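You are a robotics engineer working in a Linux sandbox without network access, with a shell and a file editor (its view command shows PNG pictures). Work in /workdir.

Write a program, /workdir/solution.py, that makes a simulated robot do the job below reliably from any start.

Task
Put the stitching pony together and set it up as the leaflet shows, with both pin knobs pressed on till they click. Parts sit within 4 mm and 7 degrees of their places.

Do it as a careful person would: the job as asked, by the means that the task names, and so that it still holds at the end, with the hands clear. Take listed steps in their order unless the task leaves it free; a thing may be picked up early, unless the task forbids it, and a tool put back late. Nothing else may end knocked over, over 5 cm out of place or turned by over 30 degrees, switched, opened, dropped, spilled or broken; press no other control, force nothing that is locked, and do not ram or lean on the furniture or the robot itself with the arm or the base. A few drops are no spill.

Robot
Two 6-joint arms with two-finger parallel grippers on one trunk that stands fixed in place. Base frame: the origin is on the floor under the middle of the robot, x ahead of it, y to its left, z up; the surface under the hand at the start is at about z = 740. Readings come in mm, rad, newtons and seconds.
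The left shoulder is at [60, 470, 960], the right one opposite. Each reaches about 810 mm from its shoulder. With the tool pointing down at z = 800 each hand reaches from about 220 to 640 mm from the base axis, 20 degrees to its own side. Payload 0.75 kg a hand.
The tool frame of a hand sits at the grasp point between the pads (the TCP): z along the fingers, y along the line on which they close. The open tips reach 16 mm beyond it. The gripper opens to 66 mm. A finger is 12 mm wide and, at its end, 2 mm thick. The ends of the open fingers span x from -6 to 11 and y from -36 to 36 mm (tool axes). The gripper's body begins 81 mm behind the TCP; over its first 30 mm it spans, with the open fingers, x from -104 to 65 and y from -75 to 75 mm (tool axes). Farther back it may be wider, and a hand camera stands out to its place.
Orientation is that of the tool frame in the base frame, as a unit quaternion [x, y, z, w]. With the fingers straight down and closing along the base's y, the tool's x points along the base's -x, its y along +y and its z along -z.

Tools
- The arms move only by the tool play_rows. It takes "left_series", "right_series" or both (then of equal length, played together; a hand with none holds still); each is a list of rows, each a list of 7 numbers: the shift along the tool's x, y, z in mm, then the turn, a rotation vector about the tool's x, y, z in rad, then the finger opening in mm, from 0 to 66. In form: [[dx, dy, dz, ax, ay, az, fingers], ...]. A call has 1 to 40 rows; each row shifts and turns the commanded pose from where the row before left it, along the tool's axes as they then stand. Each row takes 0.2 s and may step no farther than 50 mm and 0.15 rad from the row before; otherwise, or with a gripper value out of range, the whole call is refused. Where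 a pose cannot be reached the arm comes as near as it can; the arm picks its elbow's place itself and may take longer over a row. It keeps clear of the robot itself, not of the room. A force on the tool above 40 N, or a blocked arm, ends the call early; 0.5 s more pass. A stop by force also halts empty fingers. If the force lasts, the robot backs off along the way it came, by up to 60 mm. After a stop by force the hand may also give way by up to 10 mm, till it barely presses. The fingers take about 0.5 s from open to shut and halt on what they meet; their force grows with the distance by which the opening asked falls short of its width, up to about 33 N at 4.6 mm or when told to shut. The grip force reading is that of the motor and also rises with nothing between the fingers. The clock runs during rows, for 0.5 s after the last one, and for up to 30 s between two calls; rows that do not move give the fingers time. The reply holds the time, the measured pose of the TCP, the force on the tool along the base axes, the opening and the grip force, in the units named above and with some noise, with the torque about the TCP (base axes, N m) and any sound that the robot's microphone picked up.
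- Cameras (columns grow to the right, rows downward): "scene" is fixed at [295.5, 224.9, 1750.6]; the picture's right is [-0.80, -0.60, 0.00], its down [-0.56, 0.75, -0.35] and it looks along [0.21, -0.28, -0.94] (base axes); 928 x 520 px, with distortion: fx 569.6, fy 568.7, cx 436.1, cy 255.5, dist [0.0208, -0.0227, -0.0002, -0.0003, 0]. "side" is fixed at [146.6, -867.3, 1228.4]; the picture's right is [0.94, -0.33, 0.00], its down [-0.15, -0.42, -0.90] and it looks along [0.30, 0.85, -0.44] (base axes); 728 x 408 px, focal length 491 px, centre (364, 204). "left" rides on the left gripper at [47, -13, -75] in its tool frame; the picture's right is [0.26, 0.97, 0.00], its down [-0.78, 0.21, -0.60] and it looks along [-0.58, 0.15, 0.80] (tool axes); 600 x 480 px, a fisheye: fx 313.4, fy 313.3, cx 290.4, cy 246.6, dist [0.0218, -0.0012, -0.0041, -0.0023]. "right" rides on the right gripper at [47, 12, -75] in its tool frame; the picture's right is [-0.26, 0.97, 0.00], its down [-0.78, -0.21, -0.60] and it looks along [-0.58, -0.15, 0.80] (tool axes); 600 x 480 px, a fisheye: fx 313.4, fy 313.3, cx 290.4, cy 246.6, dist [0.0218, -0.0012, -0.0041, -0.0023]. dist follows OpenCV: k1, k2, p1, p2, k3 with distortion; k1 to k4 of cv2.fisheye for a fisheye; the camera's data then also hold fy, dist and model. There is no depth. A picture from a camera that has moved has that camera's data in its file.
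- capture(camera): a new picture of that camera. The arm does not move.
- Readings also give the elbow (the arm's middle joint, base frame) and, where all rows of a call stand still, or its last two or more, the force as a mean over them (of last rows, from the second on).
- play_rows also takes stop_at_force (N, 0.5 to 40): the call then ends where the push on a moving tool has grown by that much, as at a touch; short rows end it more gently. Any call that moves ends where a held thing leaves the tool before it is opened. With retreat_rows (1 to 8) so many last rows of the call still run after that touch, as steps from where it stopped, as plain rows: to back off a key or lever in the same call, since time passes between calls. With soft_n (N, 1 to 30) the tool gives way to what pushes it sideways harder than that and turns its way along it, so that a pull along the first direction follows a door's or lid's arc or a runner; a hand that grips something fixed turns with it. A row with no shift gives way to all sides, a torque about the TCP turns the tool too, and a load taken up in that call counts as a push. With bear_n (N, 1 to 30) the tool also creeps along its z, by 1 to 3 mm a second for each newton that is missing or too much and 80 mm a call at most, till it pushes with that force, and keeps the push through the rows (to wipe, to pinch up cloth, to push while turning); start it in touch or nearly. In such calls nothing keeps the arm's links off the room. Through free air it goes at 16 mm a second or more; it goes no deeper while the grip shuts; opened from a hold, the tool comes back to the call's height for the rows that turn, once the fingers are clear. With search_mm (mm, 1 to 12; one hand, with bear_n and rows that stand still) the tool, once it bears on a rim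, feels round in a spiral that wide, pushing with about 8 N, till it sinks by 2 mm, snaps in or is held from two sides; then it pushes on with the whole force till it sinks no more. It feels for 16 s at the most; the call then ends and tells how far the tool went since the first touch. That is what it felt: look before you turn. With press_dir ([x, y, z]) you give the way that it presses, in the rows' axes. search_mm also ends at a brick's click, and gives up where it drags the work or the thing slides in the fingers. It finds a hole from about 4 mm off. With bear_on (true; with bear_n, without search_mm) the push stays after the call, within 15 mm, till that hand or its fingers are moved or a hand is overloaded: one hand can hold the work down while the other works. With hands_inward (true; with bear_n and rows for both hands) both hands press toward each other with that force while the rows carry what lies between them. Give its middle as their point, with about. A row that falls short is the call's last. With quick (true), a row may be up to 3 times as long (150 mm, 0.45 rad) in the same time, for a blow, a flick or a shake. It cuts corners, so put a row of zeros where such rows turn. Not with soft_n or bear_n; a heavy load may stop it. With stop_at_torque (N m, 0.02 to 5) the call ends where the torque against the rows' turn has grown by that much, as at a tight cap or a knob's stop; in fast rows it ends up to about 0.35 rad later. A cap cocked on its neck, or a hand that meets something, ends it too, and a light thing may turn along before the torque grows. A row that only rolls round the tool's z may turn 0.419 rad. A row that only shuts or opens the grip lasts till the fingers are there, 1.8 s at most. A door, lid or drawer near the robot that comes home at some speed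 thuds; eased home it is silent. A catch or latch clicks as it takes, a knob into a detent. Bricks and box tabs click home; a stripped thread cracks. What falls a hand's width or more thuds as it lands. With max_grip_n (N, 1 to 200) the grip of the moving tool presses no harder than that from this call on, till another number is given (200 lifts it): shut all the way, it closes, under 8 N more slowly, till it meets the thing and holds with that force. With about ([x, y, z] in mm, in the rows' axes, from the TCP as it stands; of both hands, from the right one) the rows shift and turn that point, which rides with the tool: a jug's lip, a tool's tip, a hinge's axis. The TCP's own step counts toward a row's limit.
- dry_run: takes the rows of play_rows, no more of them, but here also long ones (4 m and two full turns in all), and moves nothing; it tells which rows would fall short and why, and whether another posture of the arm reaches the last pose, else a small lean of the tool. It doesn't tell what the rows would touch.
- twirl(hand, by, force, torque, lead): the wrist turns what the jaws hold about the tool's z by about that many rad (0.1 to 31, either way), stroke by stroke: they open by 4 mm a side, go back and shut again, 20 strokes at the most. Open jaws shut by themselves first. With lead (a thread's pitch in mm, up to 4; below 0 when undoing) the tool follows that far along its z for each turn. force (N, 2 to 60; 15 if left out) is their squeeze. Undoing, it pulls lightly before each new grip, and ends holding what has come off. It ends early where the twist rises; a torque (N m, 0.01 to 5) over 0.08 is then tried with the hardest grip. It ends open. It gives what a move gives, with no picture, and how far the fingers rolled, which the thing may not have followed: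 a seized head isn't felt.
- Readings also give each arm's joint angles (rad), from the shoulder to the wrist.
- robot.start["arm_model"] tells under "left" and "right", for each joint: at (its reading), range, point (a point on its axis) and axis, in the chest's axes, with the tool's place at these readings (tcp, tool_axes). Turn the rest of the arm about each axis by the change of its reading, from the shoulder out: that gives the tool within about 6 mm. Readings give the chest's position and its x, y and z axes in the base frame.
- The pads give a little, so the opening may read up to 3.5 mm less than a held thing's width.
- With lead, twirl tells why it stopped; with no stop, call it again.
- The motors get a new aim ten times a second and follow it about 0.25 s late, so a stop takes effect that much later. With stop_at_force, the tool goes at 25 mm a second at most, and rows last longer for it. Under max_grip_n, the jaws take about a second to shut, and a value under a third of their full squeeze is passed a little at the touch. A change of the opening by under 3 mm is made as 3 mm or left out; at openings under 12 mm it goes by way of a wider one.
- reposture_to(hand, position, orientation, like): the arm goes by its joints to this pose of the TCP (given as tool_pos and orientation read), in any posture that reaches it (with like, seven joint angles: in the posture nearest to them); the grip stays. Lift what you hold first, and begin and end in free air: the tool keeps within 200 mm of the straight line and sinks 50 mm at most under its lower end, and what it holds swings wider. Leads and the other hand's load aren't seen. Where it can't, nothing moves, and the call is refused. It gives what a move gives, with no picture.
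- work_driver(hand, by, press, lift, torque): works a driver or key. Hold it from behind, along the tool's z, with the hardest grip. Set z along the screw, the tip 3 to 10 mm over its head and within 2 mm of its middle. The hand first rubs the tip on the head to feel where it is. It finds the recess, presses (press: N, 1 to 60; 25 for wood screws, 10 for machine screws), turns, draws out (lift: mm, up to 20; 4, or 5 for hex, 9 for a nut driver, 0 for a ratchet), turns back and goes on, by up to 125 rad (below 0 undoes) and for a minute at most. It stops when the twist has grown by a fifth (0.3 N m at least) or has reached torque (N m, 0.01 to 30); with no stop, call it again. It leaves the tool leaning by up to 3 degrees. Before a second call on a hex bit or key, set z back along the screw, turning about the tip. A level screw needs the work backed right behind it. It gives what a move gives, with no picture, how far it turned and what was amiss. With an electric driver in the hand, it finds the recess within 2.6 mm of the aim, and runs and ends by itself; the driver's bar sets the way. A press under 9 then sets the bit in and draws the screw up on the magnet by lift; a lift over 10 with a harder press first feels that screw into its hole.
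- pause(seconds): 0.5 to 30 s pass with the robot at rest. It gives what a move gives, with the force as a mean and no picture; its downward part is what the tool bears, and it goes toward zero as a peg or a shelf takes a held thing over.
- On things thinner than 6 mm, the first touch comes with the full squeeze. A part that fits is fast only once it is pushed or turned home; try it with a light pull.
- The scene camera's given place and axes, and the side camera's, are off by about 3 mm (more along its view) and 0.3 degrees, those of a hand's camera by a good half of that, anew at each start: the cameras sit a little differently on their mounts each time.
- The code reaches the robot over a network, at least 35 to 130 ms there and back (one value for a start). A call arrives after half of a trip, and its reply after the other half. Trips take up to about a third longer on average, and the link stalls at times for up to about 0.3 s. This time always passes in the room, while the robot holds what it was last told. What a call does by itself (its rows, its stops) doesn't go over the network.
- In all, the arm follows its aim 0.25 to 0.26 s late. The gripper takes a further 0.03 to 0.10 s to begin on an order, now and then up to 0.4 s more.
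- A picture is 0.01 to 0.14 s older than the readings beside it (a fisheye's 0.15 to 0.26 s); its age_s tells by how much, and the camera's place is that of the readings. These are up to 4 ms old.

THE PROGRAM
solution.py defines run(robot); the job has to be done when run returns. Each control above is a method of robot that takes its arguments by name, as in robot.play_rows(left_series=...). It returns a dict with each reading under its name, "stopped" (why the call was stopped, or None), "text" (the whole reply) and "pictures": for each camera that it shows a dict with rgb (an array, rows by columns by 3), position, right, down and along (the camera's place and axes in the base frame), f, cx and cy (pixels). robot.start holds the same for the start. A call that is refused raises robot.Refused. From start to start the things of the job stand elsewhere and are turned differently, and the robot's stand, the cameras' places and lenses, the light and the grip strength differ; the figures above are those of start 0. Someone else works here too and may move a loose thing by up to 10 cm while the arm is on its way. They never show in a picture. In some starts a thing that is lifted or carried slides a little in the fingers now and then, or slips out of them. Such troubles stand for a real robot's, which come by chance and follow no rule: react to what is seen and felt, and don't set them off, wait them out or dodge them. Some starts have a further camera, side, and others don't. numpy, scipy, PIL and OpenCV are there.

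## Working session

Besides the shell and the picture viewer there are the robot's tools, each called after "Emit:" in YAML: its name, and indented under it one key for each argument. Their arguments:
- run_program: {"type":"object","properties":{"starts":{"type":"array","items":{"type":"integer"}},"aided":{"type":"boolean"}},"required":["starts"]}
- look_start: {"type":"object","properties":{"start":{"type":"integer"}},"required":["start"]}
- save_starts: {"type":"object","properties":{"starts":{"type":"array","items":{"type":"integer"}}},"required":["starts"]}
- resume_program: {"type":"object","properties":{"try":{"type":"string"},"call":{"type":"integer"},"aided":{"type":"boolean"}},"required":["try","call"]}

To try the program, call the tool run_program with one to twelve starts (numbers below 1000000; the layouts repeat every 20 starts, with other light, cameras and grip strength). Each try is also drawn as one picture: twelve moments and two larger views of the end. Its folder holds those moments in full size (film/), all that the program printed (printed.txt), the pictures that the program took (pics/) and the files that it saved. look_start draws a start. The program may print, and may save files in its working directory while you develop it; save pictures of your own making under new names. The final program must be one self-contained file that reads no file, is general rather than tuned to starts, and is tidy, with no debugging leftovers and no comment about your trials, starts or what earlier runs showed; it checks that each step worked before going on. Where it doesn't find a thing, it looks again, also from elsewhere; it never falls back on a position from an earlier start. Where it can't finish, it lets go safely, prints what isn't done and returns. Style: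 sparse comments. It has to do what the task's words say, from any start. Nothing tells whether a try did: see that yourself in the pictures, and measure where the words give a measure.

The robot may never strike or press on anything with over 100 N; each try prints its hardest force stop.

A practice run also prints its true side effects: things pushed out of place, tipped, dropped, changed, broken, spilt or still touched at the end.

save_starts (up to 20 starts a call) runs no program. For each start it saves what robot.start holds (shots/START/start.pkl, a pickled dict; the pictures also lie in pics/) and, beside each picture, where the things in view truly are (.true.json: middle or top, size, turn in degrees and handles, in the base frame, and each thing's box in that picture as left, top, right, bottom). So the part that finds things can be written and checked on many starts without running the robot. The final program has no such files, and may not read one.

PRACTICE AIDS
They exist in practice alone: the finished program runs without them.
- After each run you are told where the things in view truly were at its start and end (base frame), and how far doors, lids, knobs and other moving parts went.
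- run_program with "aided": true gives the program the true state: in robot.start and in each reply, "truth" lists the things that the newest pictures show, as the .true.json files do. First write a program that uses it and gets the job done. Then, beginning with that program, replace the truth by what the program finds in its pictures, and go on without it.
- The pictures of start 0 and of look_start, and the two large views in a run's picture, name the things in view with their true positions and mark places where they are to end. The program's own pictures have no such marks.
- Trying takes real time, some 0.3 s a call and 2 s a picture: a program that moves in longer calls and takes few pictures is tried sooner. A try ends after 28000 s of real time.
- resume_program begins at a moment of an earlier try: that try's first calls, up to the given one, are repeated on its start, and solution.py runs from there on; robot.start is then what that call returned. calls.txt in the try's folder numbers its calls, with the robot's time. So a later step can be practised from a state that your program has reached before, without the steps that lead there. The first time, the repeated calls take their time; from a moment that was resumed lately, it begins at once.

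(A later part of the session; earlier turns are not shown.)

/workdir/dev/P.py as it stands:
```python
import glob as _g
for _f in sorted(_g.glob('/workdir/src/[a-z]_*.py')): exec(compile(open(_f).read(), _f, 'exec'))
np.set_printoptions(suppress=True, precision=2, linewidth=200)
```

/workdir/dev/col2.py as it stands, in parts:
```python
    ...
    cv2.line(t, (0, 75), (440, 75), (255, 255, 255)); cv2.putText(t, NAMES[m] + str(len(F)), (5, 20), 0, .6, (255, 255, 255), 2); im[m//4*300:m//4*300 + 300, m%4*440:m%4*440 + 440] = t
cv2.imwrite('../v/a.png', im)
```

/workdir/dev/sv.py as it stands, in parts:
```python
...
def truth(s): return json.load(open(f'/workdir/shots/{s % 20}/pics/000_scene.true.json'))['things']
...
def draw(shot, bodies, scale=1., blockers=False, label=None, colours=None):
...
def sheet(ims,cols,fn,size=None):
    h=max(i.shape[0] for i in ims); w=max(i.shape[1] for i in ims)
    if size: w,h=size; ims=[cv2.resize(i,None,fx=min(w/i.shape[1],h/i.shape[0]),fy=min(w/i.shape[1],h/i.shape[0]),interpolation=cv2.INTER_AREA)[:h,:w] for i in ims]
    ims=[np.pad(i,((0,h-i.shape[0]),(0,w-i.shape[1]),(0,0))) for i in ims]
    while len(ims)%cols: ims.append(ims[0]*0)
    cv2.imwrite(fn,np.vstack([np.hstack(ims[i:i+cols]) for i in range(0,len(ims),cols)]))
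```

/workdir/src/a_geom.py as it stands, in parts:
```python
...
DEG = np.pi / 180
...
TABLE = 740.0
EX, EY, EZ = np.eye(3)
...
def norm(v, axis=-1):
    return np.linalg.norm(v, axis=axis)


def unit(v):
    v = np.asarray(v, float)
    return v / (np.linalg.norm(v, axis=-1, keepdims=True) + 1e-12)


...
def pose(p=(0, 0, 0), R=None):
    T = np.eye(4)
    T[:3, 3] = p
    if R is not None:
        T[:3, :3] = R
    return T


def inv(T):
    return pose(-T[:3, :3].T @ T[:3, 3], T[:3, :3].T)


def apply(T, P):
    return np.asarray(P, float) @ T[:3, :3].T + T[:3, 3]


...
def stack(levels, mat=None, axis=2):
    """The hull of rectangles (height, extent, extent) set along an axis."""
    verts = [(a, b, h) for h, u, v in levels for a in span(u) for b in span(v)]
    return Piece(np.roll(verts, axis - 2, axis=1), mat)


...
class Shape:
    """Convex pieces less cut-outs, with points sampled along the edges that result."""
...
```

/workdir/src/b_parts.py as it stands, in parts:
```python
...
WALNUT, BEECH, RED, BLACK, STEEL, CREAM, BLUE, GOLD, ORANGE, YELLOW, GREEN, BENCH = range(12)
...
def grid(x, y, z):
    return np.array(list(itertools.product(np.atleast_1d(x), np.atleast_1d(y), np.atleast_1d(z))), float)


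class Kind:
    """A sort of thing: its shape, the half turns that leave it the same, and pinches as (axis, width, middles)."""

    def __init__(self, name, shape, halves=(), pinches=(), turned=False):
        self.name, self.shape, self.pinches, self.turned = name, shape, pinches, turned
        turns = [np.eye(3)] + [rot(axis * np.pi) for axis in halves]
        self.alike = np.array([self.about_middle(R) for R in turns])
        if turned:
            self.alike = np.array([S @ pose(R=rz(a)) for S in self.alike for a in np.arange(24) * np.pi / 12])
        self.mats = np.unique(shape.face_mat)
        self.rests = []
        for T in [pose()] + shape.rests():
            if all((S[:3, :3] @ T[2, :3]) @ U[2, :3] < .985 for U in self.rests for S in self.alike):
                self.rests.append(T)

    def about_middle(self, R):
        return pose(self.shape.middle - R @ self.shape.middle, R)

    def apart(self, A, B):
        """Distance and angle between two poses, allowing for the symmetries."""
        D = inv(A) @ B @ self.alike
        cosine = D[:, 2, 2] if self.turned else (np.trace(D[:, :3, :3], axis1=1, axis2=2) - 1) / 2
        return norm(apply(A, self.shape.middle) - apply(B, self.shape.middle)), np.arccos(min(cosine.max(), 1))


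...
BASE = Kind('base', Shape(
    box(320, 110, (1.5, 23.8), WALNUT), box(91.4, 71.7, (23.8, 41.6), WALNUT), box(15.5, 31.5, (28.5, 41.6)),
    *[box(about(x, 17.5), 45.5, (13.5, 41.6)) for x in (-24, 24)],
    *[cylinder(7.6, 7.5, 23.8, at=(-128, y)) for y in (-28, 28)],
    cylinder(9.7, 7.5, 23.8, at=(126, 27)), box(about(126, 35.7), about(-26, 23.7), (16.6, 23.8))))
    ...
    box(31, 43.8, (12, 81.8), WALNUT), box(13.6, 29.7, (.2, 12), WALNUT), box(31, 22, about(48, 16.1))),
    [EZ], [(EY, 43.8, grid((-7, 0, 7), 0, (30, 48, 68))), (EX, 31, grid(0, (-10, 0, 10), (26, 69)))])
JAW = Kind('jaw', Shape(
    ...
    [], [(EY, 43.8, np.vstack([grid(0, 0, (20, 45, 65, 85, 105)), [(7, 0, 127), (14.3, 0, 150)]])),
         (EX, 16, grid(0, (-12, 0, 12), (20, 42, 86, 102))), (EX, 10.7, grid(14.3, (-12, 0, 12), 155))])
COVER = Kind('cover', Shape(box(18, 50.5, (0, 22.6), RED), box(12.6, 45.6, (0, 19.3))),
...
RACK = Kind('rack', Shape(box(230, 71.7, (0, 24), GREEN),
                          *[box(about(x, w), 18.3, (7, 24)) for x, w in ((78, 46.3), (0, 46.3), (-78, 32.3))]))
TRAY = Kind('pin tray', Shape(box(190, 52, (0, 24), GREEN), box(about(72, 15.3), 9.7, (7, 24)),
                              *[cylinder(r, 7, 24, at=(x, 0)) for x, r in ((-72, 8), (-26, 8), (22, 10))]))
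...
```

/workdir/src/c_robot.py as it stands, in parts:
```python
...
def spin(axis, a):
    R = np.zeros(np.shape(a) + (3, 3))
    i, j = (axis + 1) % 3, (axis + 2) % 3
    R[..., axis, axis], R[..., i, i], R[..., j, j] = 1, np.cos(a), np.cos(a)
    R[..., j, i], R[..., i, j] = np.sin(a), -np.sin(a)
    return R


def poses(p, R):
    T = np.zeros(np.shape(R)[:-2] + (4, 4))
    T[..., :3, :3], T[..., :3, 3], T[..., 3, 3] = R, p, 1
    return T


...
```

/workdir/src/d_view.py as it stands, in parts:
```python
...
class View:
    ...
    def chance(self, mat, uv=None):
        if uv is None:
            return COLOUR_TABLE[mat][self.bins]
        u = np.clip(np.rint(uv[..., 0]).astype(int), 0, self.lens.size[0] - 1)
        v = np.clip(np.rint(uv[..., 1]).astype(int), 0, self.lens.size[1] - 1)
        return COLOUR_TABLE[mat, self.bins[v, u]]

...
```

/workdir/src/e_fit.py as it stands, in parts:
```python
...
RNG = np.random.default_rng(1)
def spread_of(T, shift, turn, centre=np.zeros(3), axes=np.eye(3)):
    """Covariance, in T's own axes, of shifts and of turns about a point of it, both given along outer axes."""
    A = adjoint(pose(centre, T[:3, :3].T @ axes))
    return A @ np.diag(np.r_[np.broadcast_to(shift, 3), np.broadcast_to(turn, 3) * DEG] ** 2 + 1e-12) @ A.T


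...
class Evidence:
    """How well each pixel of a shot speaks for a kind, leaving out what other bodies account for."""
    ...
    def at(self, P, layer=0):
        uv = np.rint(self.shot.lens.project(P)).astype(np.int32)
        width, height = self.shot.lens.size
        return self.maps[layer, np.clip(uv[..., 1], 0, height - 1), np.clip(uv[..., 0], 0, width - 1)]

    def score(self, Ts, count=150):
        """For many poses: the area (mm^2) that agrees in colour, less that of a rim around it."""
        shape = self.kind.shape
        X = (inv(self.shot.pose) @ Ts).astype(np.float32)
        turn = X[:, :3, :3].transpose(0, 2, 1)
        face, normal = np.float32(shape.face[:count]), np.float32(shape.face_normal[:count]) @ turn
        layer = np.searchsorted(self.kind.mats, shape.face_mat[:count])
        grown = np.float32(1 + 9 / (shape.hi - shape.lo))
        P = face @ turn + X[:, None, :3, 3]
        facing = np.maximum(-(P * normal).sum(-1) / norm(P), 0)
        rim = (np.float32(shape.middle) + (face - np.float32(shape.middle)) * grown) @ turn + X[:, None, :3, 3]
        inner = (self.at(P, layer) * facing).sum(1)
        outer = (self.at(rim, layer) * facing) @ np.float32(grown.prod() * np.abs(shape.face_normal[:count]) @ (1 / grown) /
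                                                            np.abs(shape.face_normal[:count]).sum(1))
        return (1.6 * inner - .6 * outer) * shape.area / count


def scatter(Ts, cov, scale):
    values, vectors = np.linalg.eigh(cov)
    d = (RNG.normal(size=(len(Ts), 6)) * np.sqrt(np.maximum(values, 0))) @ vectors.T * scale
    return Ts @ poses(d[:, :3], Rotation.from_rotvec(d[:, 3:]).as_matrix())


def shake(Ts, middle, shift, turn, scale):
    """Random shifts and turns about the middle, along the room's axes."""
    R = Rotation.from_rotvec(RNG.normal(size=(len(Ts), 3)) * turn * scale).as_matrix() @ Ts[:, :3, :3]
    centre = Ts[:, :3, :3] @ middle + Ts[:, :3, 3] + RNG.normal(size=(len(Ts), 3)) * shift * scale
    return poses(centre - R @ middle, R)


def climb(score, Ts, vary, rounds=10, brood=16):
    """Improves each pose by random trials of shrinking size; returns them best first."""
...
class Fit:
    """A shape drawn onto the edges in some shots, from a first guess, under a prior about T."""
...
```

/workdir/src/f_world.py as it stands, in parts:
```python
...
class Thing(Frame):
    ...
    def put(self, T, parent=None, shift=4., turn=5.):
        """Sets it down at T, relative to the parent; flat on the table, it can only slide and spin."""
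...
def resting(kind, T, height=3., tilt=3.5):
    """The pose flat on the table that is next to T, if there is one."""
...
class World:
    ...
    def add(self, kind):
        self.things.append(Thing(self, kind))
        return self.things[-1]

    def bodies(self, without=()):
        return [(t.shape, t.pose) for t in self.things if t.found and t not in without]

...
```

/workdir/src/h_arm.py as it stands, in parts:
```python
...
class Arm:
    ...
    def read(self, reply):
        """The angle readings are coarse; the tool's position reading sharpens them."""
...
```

View /workdir/v/a.png

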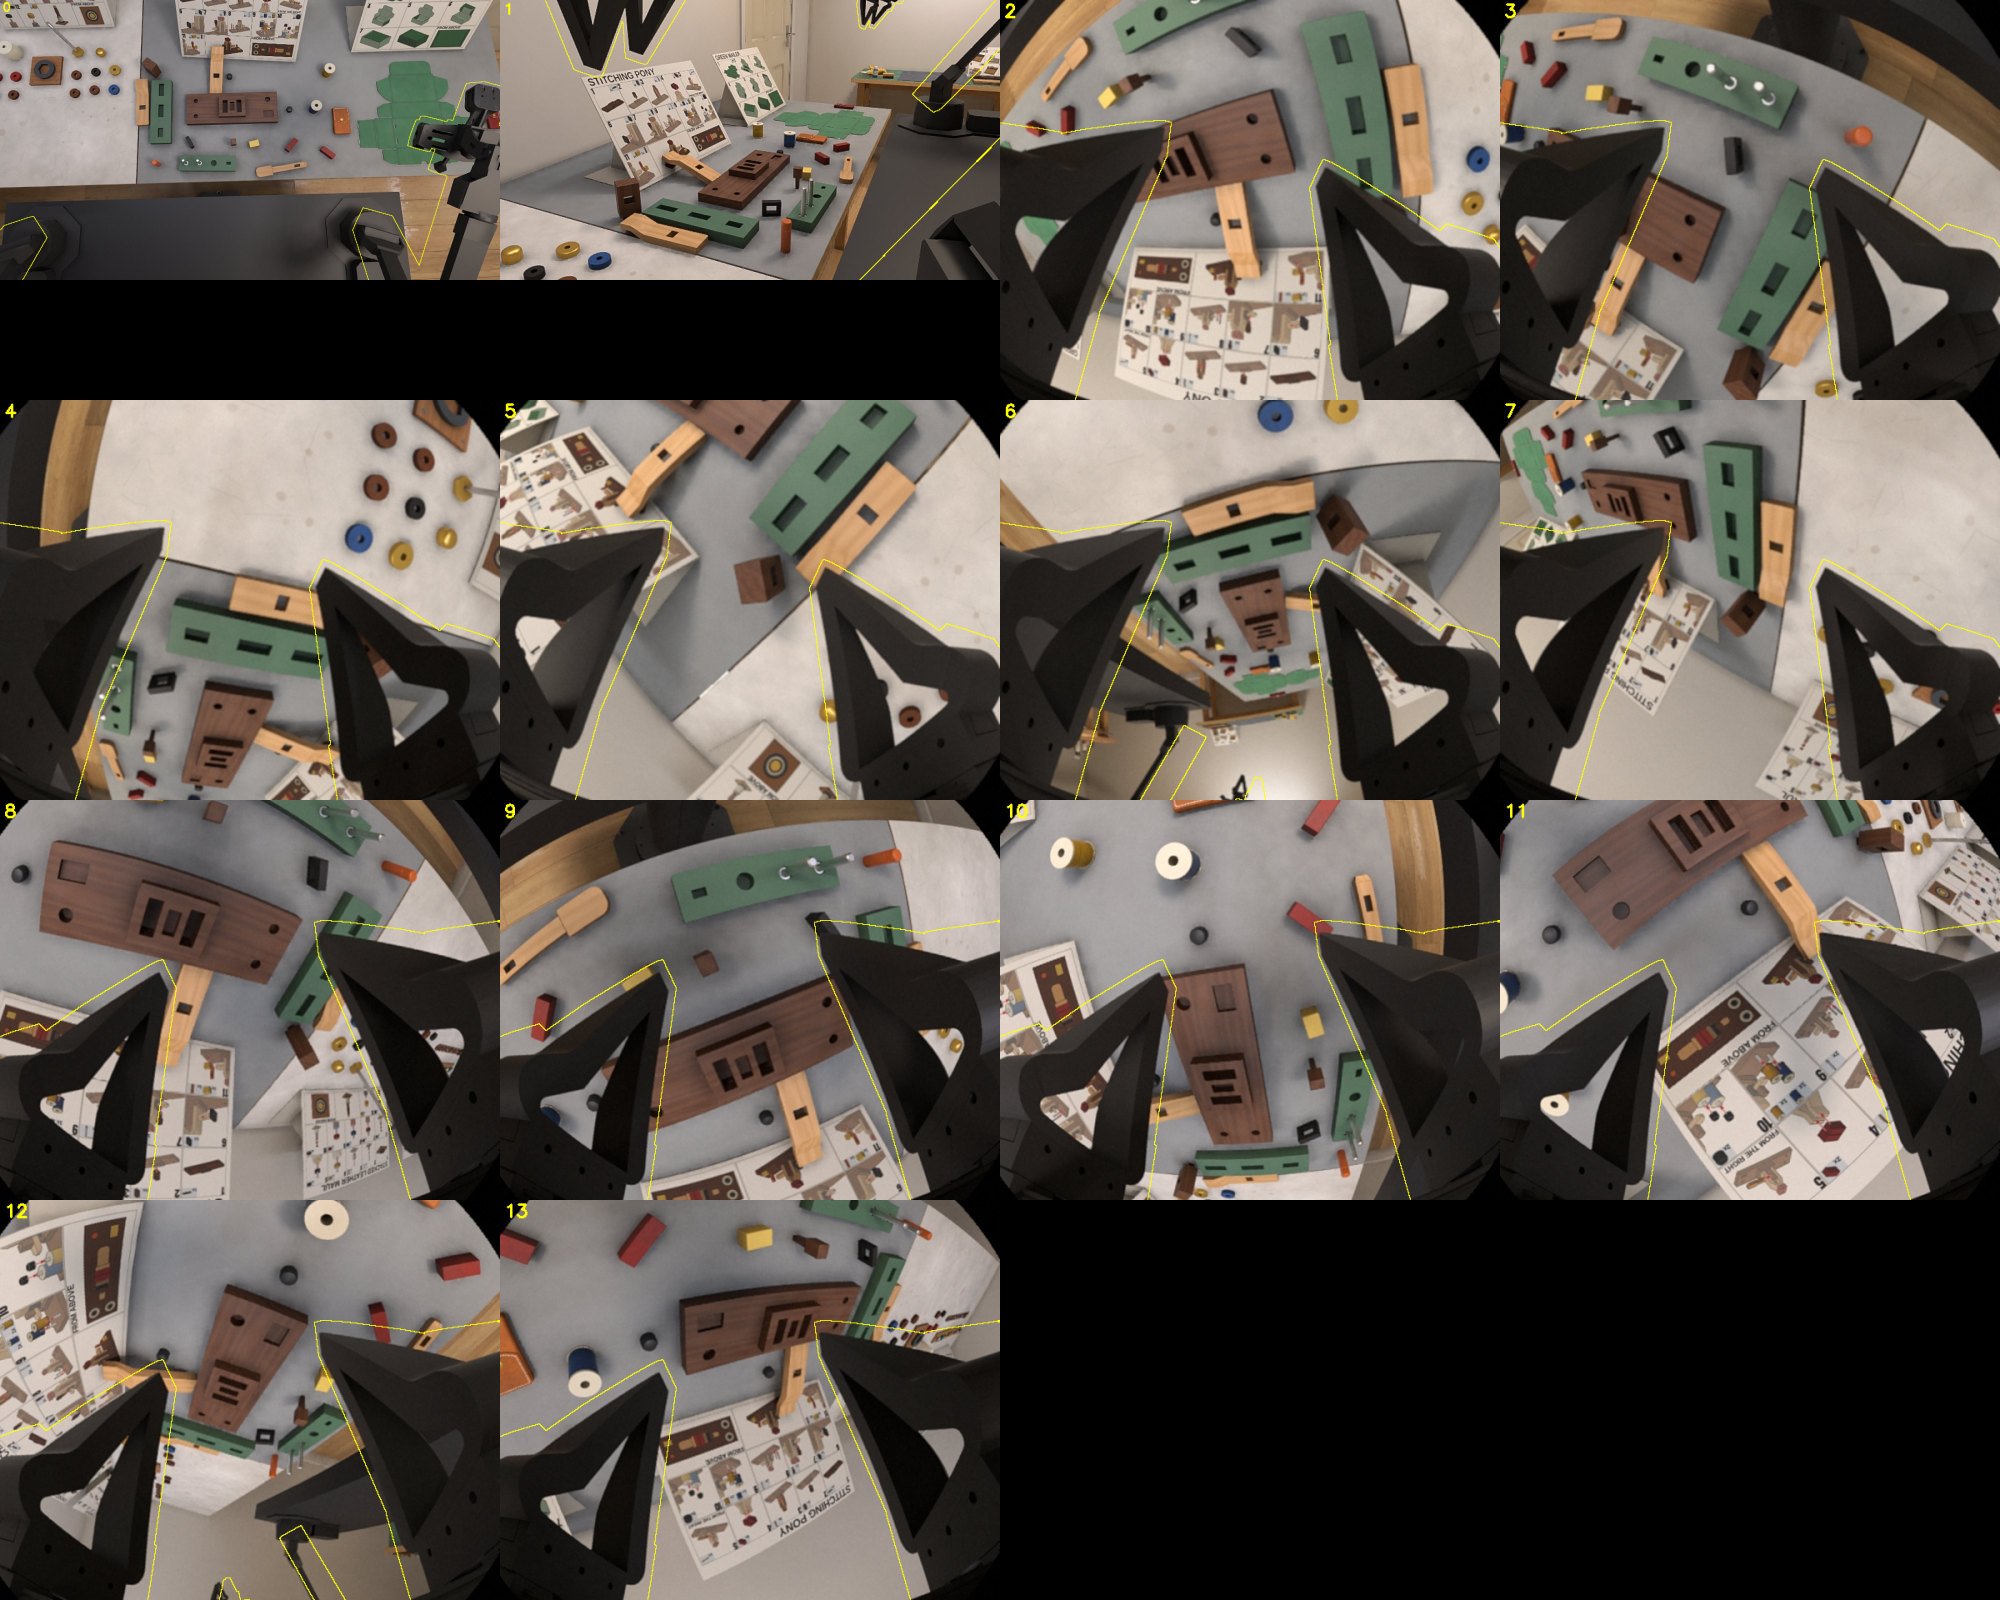

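```bash
cd /workdir; cat > src/g_find.py <<'E'
# ---------------------------------------------------------------- finding things

FIELD_LO, FIELD_HI = np.array([215., -640.]), np.array([900., 680.])
CUBE_TURNS = Rotation.create_group('O').as_matrix()


def distinct(kind, Ts, count, gap, turn=np.inf):
    """The numbers of the first poses that differ from all before them."""
    middles, keep = Ts[:, :3, :3] @ kind.shape.middle + Ts[:, :3, 3], []
    for k in range(len(Ts)):
        near = [j for j in keep if norm(middles[j] - middles[k]) < gap]
        if all(turn < 4 and kind.apart(Ts[j], Ts[k])[1] > turn for j in near):
            keep.append(k)
            if len(keep) == count:
                break
    return keep


class Search:
    """Looks for one more thing of a kind in some shots."""

    def __init__(self, kind, shots, others):
        self.kind, self.shape, self.shots, self.others = kind, kind.shape, shots, others
        self.evidence = [Evidence(shot, kind, others) for shot in shots]
        self.corners = self.shape.hull[::1 + len(self.shape.hull) // 40]

    def score(self, Ts, count=130, evidence=None):
        evidence = evidence or self.evidence
        sunk = TABLE - (Ts[:, 2, :3] @ self.corners.T).min(1) - Ts[:, 2, 3]
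        return sum(e.score(Ts, count) for e in evidence) - np.maximum(sunk - 1, 0) * self.shape.area * len(evidence) / 100

    def showing(self, T, count):
        """The evidence of those shots that show most of a thing at T."""
        marks = np.array([e.worth(T) for e in self.evidence])
        return [self.evidence[k] for k in np.argsort(-marks)[:count] if marks[k] > 0]

    def guesses(self, flat, near=None, reach=np.inf, count=8):
        shape, size = self.shape, self.shape.radius
        step = np.clip(size / 8, 4, 14)
        rests = self.kind.rests[:1] if self.kind.fixture else self.kind.rests
        levels = np.unique([np.round(apply(T, shape.centre)[2] / 8) * 8 for T in rests]) if flat else [15, 35, 60, 90]
        lo, hi = (FIELD_LO, FIELD_HI) if near is None else (near[:2] - reach, near[:2] + reach)
        spots = grid(np.arange(lo[0], hi[0], step), np.arange(lo[1], hi[1], step), TABLE + np.array(levels))
        votes = sum(e.votes(spots) for e in self.evidence)
        cell = np.unique((spots[:, :2] // max(size, 25)), axis=0, return_inverse=True)[1].ravel()
        weight = np.maximum(votes - .2, 0) ** 3
        weight /= np.bincount(cell, weight)[cell] ** .6 + 1e-9
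        if not weight.any():
            return np.zeros((0, 4, 4))
        n = 1500 if flat else 2500
        spots = spots[RNG.choice(len(spots), n, p=weight / weight.sum())]
        if flat:
            Ts = poses(0, spin(2, RNG.uniform(0, 2 * np.pi, n))) @ np.array(rests)[RNG.integers(len(rests), size=n)]
        else:
            Ts = poses(0, Rotation.from_quat(RNG.normal(size=(n, 4))).as_matrix())
        anchor = (shape.face[RNG.integers(len(shape.face), size=n)] + shape.centre) / 2
        shift = spots - (Ts[:, :3, :3] @ anchor[:, :, None])[..., 0] - Ts[:, :3, 3]
        Ts[:, :3, 3] += np.c_[shift[:, :2], np.full(n, TABLE)] if flat else shift
        Ts = Ts[np.argsort(-self.score(Ts, 40))[:500]]
        return Ts[distinct(self.kind, Ts, count, max(size * .7, 20), np.inf if flat else 1.)]

    def improve(self, Ts, flat, scale=1., evidence=None):
        shift, turn = np.array([1, 1, not flat]) * self.shape.radius / 5, np.array([not flat, not flat, 1.5]) * .25
        return climb(lambda Us: self.score(Us, 130, evidence), Ts,
                     lambda Us, s: shake(Us, self.shape.middle, shift, turn, s * scale), 8, 12)

    def lookalikes(self, T):
        """T, and T turned in the ways that leave its outline much the same."""
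        size = self.shape.hi - self.shape.lo
        Ts = np.array([T] + [T @ self.kind.about_middle(R) for R in CUBE_TURNS
                             if np.abs(np.log(np.abs(R) @ size / size)).max() < .6])
        Ts = Ts[distinct(self.kind, Ts, 24, 1e3, .5)]
        return Ts[Ts[:, 2, 2] > .9] if self.kind.fixture else Ts

    def settle(self, T, views=4):
        """The best fit among the poses that look like T, flat on the table or not."""
        evidence = self.showing(T, views)
        if not evidence:
            return None
        shots, middle = [e.shot for e in evidence], self.shape.middle
        Ts = self.lookalikes(T)
        flat = np.array([U for U in (resting(self.kind, U, 12, 25) for U in Ts) if U is not None])
        options = list(zip(*self.improve(flat, True, .4, evidence))) if len(flat) else []
        if self.kind.leans or not len(flat):
            options += [(U, mark * .97) for U, mark in zip(*self.improve(Ts, False, .4, evidence))]
        options.sort(key=lambda option: -option[1])
        best = None
        for U, mark in options[:8]:
            if mark < options[0][1] - .3 * abs(options[0][1]):
                break
            for _ in range(2):
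                rest = resting(self.kind, U)
                U = U if rest is None else rest
                cov = spread_of(U, 3, 150 / self.shape.radius, middle) if rest is None else spread_of(
                    U, (3, 3, .4), (.3, .3, 150 / self.shape.radius), middle)
                fit = Fit(self.shape, U, cov, shots, self.others)
                U = fit.T
                if rest is not None or resting(self.kind, U) is None:
                    break
            fit.mark = (fit.hits + .5 * fit.inner_hits - .4 * fit.points) * (.93 if rest is None else 1)
            if best is None or fit.mark > best.mark:
                best = fit
        best.fill, best.rim = (sum(e.fill(best.T) for e in evidence) @ np.array([[1, 0], [0, 0], [0, 1], [0, 0]]) /
                               (sum(e.fill(best.T) for e in evidence)[[1, 3]] + 1e-6))
        return best

    def find(self, near=None, reach=np.inf, anyhow=False):
        """Fits of the likeliest places, best first."""
        options = []
        for flat in (True, False) if self.kind.leans or anyhow else (True,):
            Ts = self.guesses(flat, near, reach)
            if len(Ts):
                options += zip(*self.improve(Ts, flat))
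        options = sorted((option for option in options if option[1] > 0), key=lambda option: -option[1])
        if not options:
            return []
        Ts = np.array([T for T, mark in options if mark > .25 * options[0][1]])
        fits = [self.settle(T) for T in Ts[distinct(self.kind, Ts, 3, self.shape.radius * .5)]]
        return sorted((fit for fit in fits if fit is not None and fit.points > 10), key=lambda fit: -fit.share)
E
python3 - <<'E'
s=open('src/e_fit.py').read()
a=s.index("    def score(self, Ts, count=150):"); b=s.index("def scatter(")
s=s[:a]+'''    def votes(self, spots):
        P = apply(inv(self.shot.pose), spots).astype(np.float32)
        return self.at(P, np.arange(len(self.maps))[:, None]).max(0)

    def _sample(self, Ts, count):
        """Evidence at points of the surface, and of a grown copy of it, each with the area that it shows."""
        shape = self.kind.shape
        X = (inv(self.shot.pose) @ Ts).astype(np.float32)
        turn, shift = X[:, :3, :3].transpose(0, 2, 1), X[:, None, :3, 3]
        face, normal = shape.face[:count], shape.face_normal[:count]
        layer = np.searchsorted(self.kind.mats, shape.face_mat[:count])
        grown = 1 + max(9, shape.radius / 4) / (shape.hi - shape.lo)
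        P = np.float32(face) @ turn + shift
        area = np.maximum(-(P * (np.float32(normal) @ turn)).sum(-1) / norm(P), 0) * np.float32(shape.area / count)
        rim = np.float32(shape.middle + (face - shape.middle) * grown) @ turn + shift
        return self.at(P, layer), area, self.at(rim, layer), area * np.float32(grown.prod() * norm(normal / grown))

    def score(self, Ts, count=150):
        """For many poses: the area (mm^2) that agrees in colour, less that of a rim around it."""
        inner, area, outer, grown = self._sample(Ts, count)
        return 1.6 * (inner * area).sum(1) - .6 * (outer * grown).sum(1)

    def fill(self, T):
        inner, area, outer, grown = self._sample(T[None], 400)
        return np.array([(inner * area).sum(), (np.abs(inner) * area).sum(),
                         (outer * grown).sum() - (inner * area).sum(), grown.sum() - area.sum()])

    def worth(self, T):
        pixel = norm(apply(T, self.kind.shape.middle) - self.shot.pose[:3, 3]) / self.shot.lens.f[0]
        return self.fill(T)[0] / pixel ** .7


'''+s[b:]
open('src/e_fit.py','w').write(s)
s=open('src/b_parts.py').read()
s=s.replace("""    def __init__(self, name, shape, halves=(), pinches=(), turned=False):
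        self.name, self.shape, self.pinches, self.turned = name, shape, pinches, turned
""","""    def __init__(self, name, shape, halves=(), pinches=(), turned=False, leans=False):
        self.name, self.shape, self.pinches, self.turned, self.leans = name, shape, pinches, turned, leans
        self.fixture = not pinches
""")
s=s.replace("(EX, 31, grid(0, (-10, 0, 10), (26, 69)))])","(EX, 31, grid(0, (-10, 0, 10), (26, 69)))], leans=True)")
s=s.replace("(EX, 10.7, grid(14.3, (-12, 0, 12), 155))])","(EX, 10.7, grid(14.3, (-12, 0, 12), 155))], leans=True)")
s=s.replace("        for T in [pose()] + shape.rests():","        for T in [pose(-shape.centre * [1, 1, 0])] + shape.rests():")
s+="""LEAFLET = Kind('leaflet', Shape(stack([(3, (0, 4), 420), (263, (147, 151), 420)], CREAM), step=4))
"""
open('src/b_parts.py','w').write(s)
E
cat > dev/t1.py <<'E'
from sv import *
import sys
ims=[]
for s in map(int,sys.argv[1:]):
    W,S=shots(s); fixed=S[:2]; out=[]
    for kind in (BASE,LEAFLET,LEAFLET,LEAFLET,RACK,TRAY):
        t=time.time(); th=W.add(kind); F=Search(kind,fixed,W.bodies()).find()
        print(s,kind.name,round(time.time()-t,1),[(f.T[:2,3].round().tolist(),round(np.arctan2(f.T[1,0],f.T[0,0])/DEG),f'{f.share:.2f} {f.points} {f.fill:.2f} {f.rim:.2f}') for f in F])
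        if F: th.put(F[0].T)
    ims+=[draw(v,W.bodies()) for v in fixed]+[cv2.cvtColor((255*fixed[0].chance(CREAM)).astype(np.uint8),cv2.COLOR_GRAY2BGR)]
sheet(ims,3,'../v/a.png',(660,380))
E
cd dev; python3 t1.py 0 7 10
```

```text
0 base 0.1 [([535.0, -58.0], -89, '0.44 675 0.84 -0.51'), ([534.0, 82.0], 90, '0.33 641 0.37 -0.47')]
0 leaflet 0.1 [([433.0, 309.0], 79, '0.09 247 0.50 -0.14'), ([771.0, 183.0], 51, '0.06 386 0.29 -0.15'), ([840.0, -70.0], -14, '0.04 413 0.26 -0.18')]
0 leaflet 0.2 [([802.0, 466.0], 12, '0.12 240 0.31 -0.12'), ([802.0, 181.0], 38, '0.08 463 0.34 -0.04'), ([860.0, -7.0], -5, '0.06 436 0.51 -0.25')]
0 leaflet 0.2 [([860.0, 24.0], 14, '0.08 506 0.53 -0.06'), ([926.0, -190.0], 63, '0.07 412 0.27 -0.21'), ([835.0, 229.0], 6, '0.05 337 0.43 -0.03')]
0 rack 0.1 [([563.0, 209.0], -179, '0.46 319 0.38 -0.72'), ([351.0, 34.0], -105, '0.16 348 0.24 -0.97'), ([480.0, -571.0], 132, '0.10 161 0.72 -0.06')]
0 pin tray 0.1 [([349.0, 21.0], -96, '0.71 254 0.87 -0.75'), ([356.0, 67.0], -98, '0.43 249 0.43 -0.54'), ([342.0, -49.0], 83, '0.34 262 0.30 -0.67')]
7 base 0.2 [([483.0, -122.0], -90, '0.50 673 0.84 -0.55'), ([485.0, -18.0], 72, '0.17 736 0.33 -0.58')]
7 leaflet 0.2 [([848.0, -617.0], -63, '0.05 273 0.75 0.15'), ([750.0, -117.0], -65, '0.04 406 0.30 -0.11'), ([584.0, -420.0], -98, '0.03 234 0.32 0.00')]
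7 leaflet 0.1 [([727.0, -172.0], 10, '0.12 317 0.39 -0.16'), ([828.0, 43.0], -66, '0.09 381 0.19 -0.15'), ([425.0, 348.0], 85, '0.06 258 0.62 -0.01')]
7 leaflet 0.1 [([451.0, 514.0], 122, '0.06 217 0.83 -0.06'), ([572.0, 390.0], 57, '0.04 189 0.40 0.04'), ([294.0, 340.0], 44, '0.01 256 0.54 -0.30')]
7 rack 0.2 [([478.0, 151.0], 0, '0.80 402 0.89 -0.53'), ([296.0, -31.0], -93, '0.25 392 0.22 -0.93'), ([340.0, -658.0], -122, '0.12 288 0.79 -0.13')]
7 pin tray 0.2 [([290.0, -34.0], 88, '0.43 279 0.66 -0.77'), ([421.0, -607.0], 145, '0.15 221 0.76 -0.04'), ([516.0, -645.0], 175, '0.14 221 0.45 -0.23')]
10 base 0.1 [([602.0, 49.0], -96, '0.61 636 0.94 -0.68'), ([615.0, 160.0], 83, '0.26 679 0.36 -0.62')]
10 leaflet 0.1 [([869.0, -600.0], 115, '0.05 157 0.38 0.25'), ([877.0, 9.0], -46, '0.04 359 0.21 -0.27'), ([768.0, -671.0], -50, '0.03 171 0.55 0.09')]
10 leaflet 0.2 [([792.0, 57.0], -10, '0.12 116 0.41 -0.41'), ([937.0, -29.0], -73, '0.09 355 0.19 -0.24'), ([402.0, 449.0], 63, '0.04 165 0.42 -0.34')]
10 leaflet 0.1 [([868.0, 409.0], 55, '0.10 180 -0.04 -0.23'), ([396.0, 468.0], 55, '0.06 158 0.43 -0.21'), ([800.0, -571.0], -54, '0.03 151 0.15 -0.30')]
10 rack 0.1 [([534.0, 300.0], 0, '0.76 412 0.95 -0.56'), ([522.0, 300.0], 0, '0.63 432 0.91 -0.53'), ([630.0, -628.0], 61, '0.09 265 0.66 -0.08')]
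10 pin tray 0.2 [([370.0, 175.0], 87, '0.61 273 0.64 -0.96'), ([638.0, -624.0], -111, '0.11 182 0.86 -0.03'), ([580.0, -626.0], 115, '0.05 168 0.92 0.21')]/workdir/src/b_parts.py:59: RuntimeWarning: invalid value encountered in arccos
  return norm(apply(A, self.shape.middle) - apply(B, self.shape.middle)), np.arccos(min(cosine.max(), 1))
```

View /workdir/v/a.png

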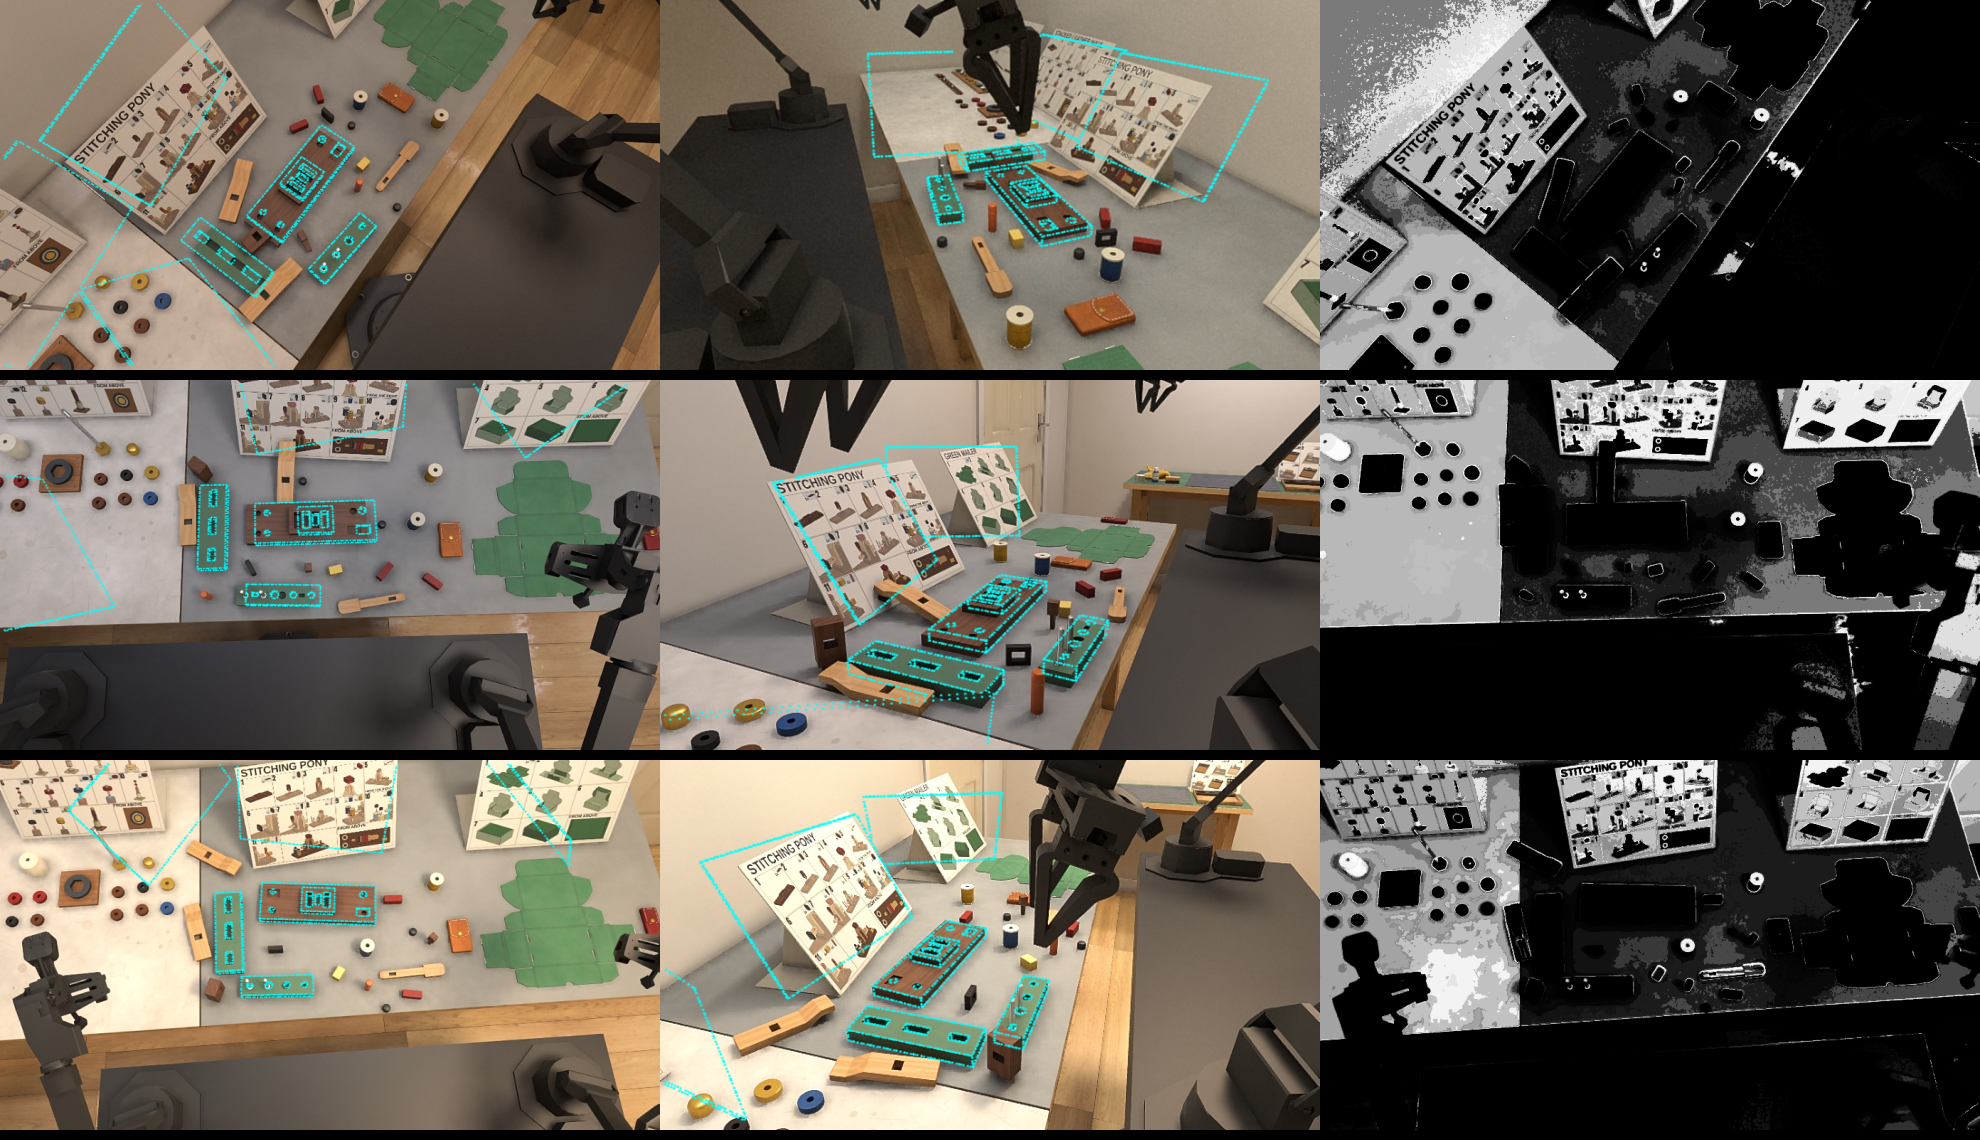

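```bash
cd /workdir; python3 - <<'E'
s=open('src/g_find.py').read()
s=s.replace("""        self.corners = self.shape.hull[::1 + len(self.shape.hull) // 40]
""","""        self.corners = self.shape.hull[::1 + len(self.shape.hull) // 40]
        self.count = int(np.clip(self.shape.area / 90, 130, 700))
""")
s=s.replace("self.score(Us, 130, evidence)","self.score(Us, self.count, evidence)").replace("self.score(Ts, 40)","self.score(Ts, self.count // 3)").replace("def score(self, Ts, count=130,","def score(self, Ts, count,")
s=s.replace("""                cov = spread_of(U, 3, 150 / self.shape.radius, middle) if rest is None else spread_of(
                    U, (3, 3, .4), (.3, .3, 150 / self.shape.radius), middle)
""","""                shift, turn = 2 + self.shape.radius / 30, 1 + 150 / self.shape.radius
                cov = spread_of(U, shift, turn, middle) if rest is None else spread_of(
                    U, (shift, shift, .4), (.3, .3, turn), middle)
""")
s+='''

def find_leaflets(shots, others):
    """Poses of the leaflets that stand behind the work, from the pale border of their paper."""
    t = np.linspace(.04, .96, 14)[:, None]
    low, high, half = np.array([0, 0, 3.]), np.array([147, 0, 263.]), EY * 210
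    slope = unit(high - low)
    border = np.vstack([low + half * (2 * t - 1), high + half * (2 * t - 1), low + (high - low) * t + half,
                        low + (high - low) * t - half])
    inward = np.repeat([slope, -slope, -EY, EY], len(t), 0)
    spots = np.float32([border + 4 * inward, border - 5 * inward])
    weight = np.repeat([2, .5, 1, 1], len(t))

    def score(Ts, evidence):
        marks = 0
        for e in evidence:
            X = np.float32(inv(e.shot.pose) @ Ts)
            inside, outside = e.at(spots[:, None] @ X[:, :3, :3].transpose(0, 2, 1) + X[:, None, :3, 3])
            marks = marks + (np.minimum(inside, .6) - outside) * (inside * outside != 0) @ weight
        return marks

    coarse, fine = ([Evidence(shot, LEAFLET, others, blur) for shot in shots] for blur in (2., .8))
    places = grid(np.arange(600, 940, 9), np.arange(-1000, 1000, 30), np.arange(-24, 25, 4) * DEG)
    Ts = poses(places * [1, 1, 0] + EZ * TABLE, spin(2, places[:, 2]))
    Ts = Ts[np.argsort(-score(Ts, coarse[:3]))[:800]]
    Ts, marks = climb(lambda Us: score(Us, fine), Ts[distinct(LEAFLET, Ts, 40, 40)],
                      lambda Us, s: shake(Us, low, np.array([8, 30, 0]), EZ * .05, s))
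    found = []
    for k in distinct(LEAFLET, Ts, 3, 400):
        fit = Fit(LEAFLET.shape, Ts[k], spread_of(Ts[k], (3, 3, 1), (.2, .5, 1)), shots, others)
        fit.mark = marks[k]
        found.append(fit)
    return found
'''
open('src/g_find.py','w').write(s)
s=open('src/b_parts.py').read()
s=s.replace("np.arccos(min(cosine.max(), 1))","np.arccos(np.clip(cosine.max(), -1, 1))")
open('src/b_parts.py','w').write(s)
E
cat > dev/t1.py <<'E'
from sv import *
import sys
ims=[]
for s in map(int,sys.argv[1:]):
    W,S=shots(s); fixed=S[:2]; out=[]; t=time.time()
    for kind in (BASE,RACK,TRAY):
        th=W.add(kind); F=Search(kind,fixed,W.bodies()).find()
        out+=[kind.name,*[(f.T[:2,3].round().astype(int).tolist(),round(np.arctan2(f.T[1,0],f.T[0,0])/DEG),f'{f.share:.2f} {f.fill:.2f} {f.rim:.2f}') for f in F[:1]]]
        if F: th.put(F[0].T)
    print(s,truth(s)[0]['centre'][:2],truth(s)[0]['yaw'],*out)
    F=find_leaflets(fixed,W.bodies()); print('   ',round(time.time()-t,1),[(f.T[:2,3].round().astype(int).tolist(),round(np.arctan2(f.T[1,0],f.T[0,0])/DEG),f'{f.share:.2f} {f.points} {f.mark:.0f}') for f in F])
    for f in F: W.add(LEAFLET).put(f.T)
    ims+=[draw(v,W.bodies()) for v in fixed]
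sheet(ims[:12],4,'../v/a.png',(500,290))
E
cd dev; python3 t1.py 0 7 10 13 16 19
```

```text
0 [535.0, -45.0] -90.0 base ([534, -43], -90, '0.75 0.92 -0.55') rack ([530, 208], -179, '0.54 0.34 -0.70') pin tray ([350, 19], -97, '0.83 0.86 -0.74')
    1.6 [([732, 52], 1, '0.44 489 106'), ([740, -699], 0, '0.89 80 39'), ([644, 500], -6, '0.43 211 24')]
7 [485.0, -95.0] -90.0 base ([483, -98], -90, '0.87 0.94 -0.68') rack ([476, 151], 0, '0.75 0.88 -0.57') pin tray ([290, -10], -92, '0.79 0.80 -0.81')
    1.3 [([675, -126], -5, '0.43 366 96'), ([693, -753], 0, '0.54 226 83'), ([645, 441], 9, '0.08 203 21')]
10 [600.0, 55.0] 85.0 base ([602, 49], 84, '0.67 0.93 -0.69') rack ([532, 300], 0, '0.75 0.97 -0.58') pin tray ([368, 144], -93, '0.39 0.55 -0.79')
    1.7 [([751, 19], 5, '0.57 373 103'), ([746, -609], 0, '0.56 241 76'), ([788, 592], 13, '0.07 231 23')]
13 [485.0, 205.0] -90.0 base ([488, 202], -90, '0.72 0.94 -0.61') rack ([482, 453], 0, '0.79 0.94 -0.63') pin tray ([307, 253], -92, '0.67 0.79 -0.84')
    1.7 [([706, 215], -9, '0.55 372 71'), ([703, -469], 1, '0.64 89 57'), ([654, 738], 9, '0.09 315 22')]
16 [592.0, 54.0] -91.0 base ([592, 50], -91, '0.68 0.96 -0.64') rack ([544, 292], -7, '0.54 0.97 -0.60') pin tray ([397, 121], -90, '0.62 0.75 -0.79')
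    2.0 [([715, 120], -6, '0.39 470 103'), ([745, -601], 0, '0.45 100 36'), ([711, 594], -4, '0.31 257 26')]
19 [488.0, 69.0] -89.0 base ([492, 68], -90, '0.70 0.89 -0.44') rack ([469, 316], -4, '0.70 0.74 -0.63') pin tray ([327, 130], -88, '0.57 0.82 -0.81')
    2.4 [([657, 154], 1, '0.51 373 73'), ([699, -603], 0, '0.80 143 59'), ([699, 818], 18, '0.16 120 25')]
```

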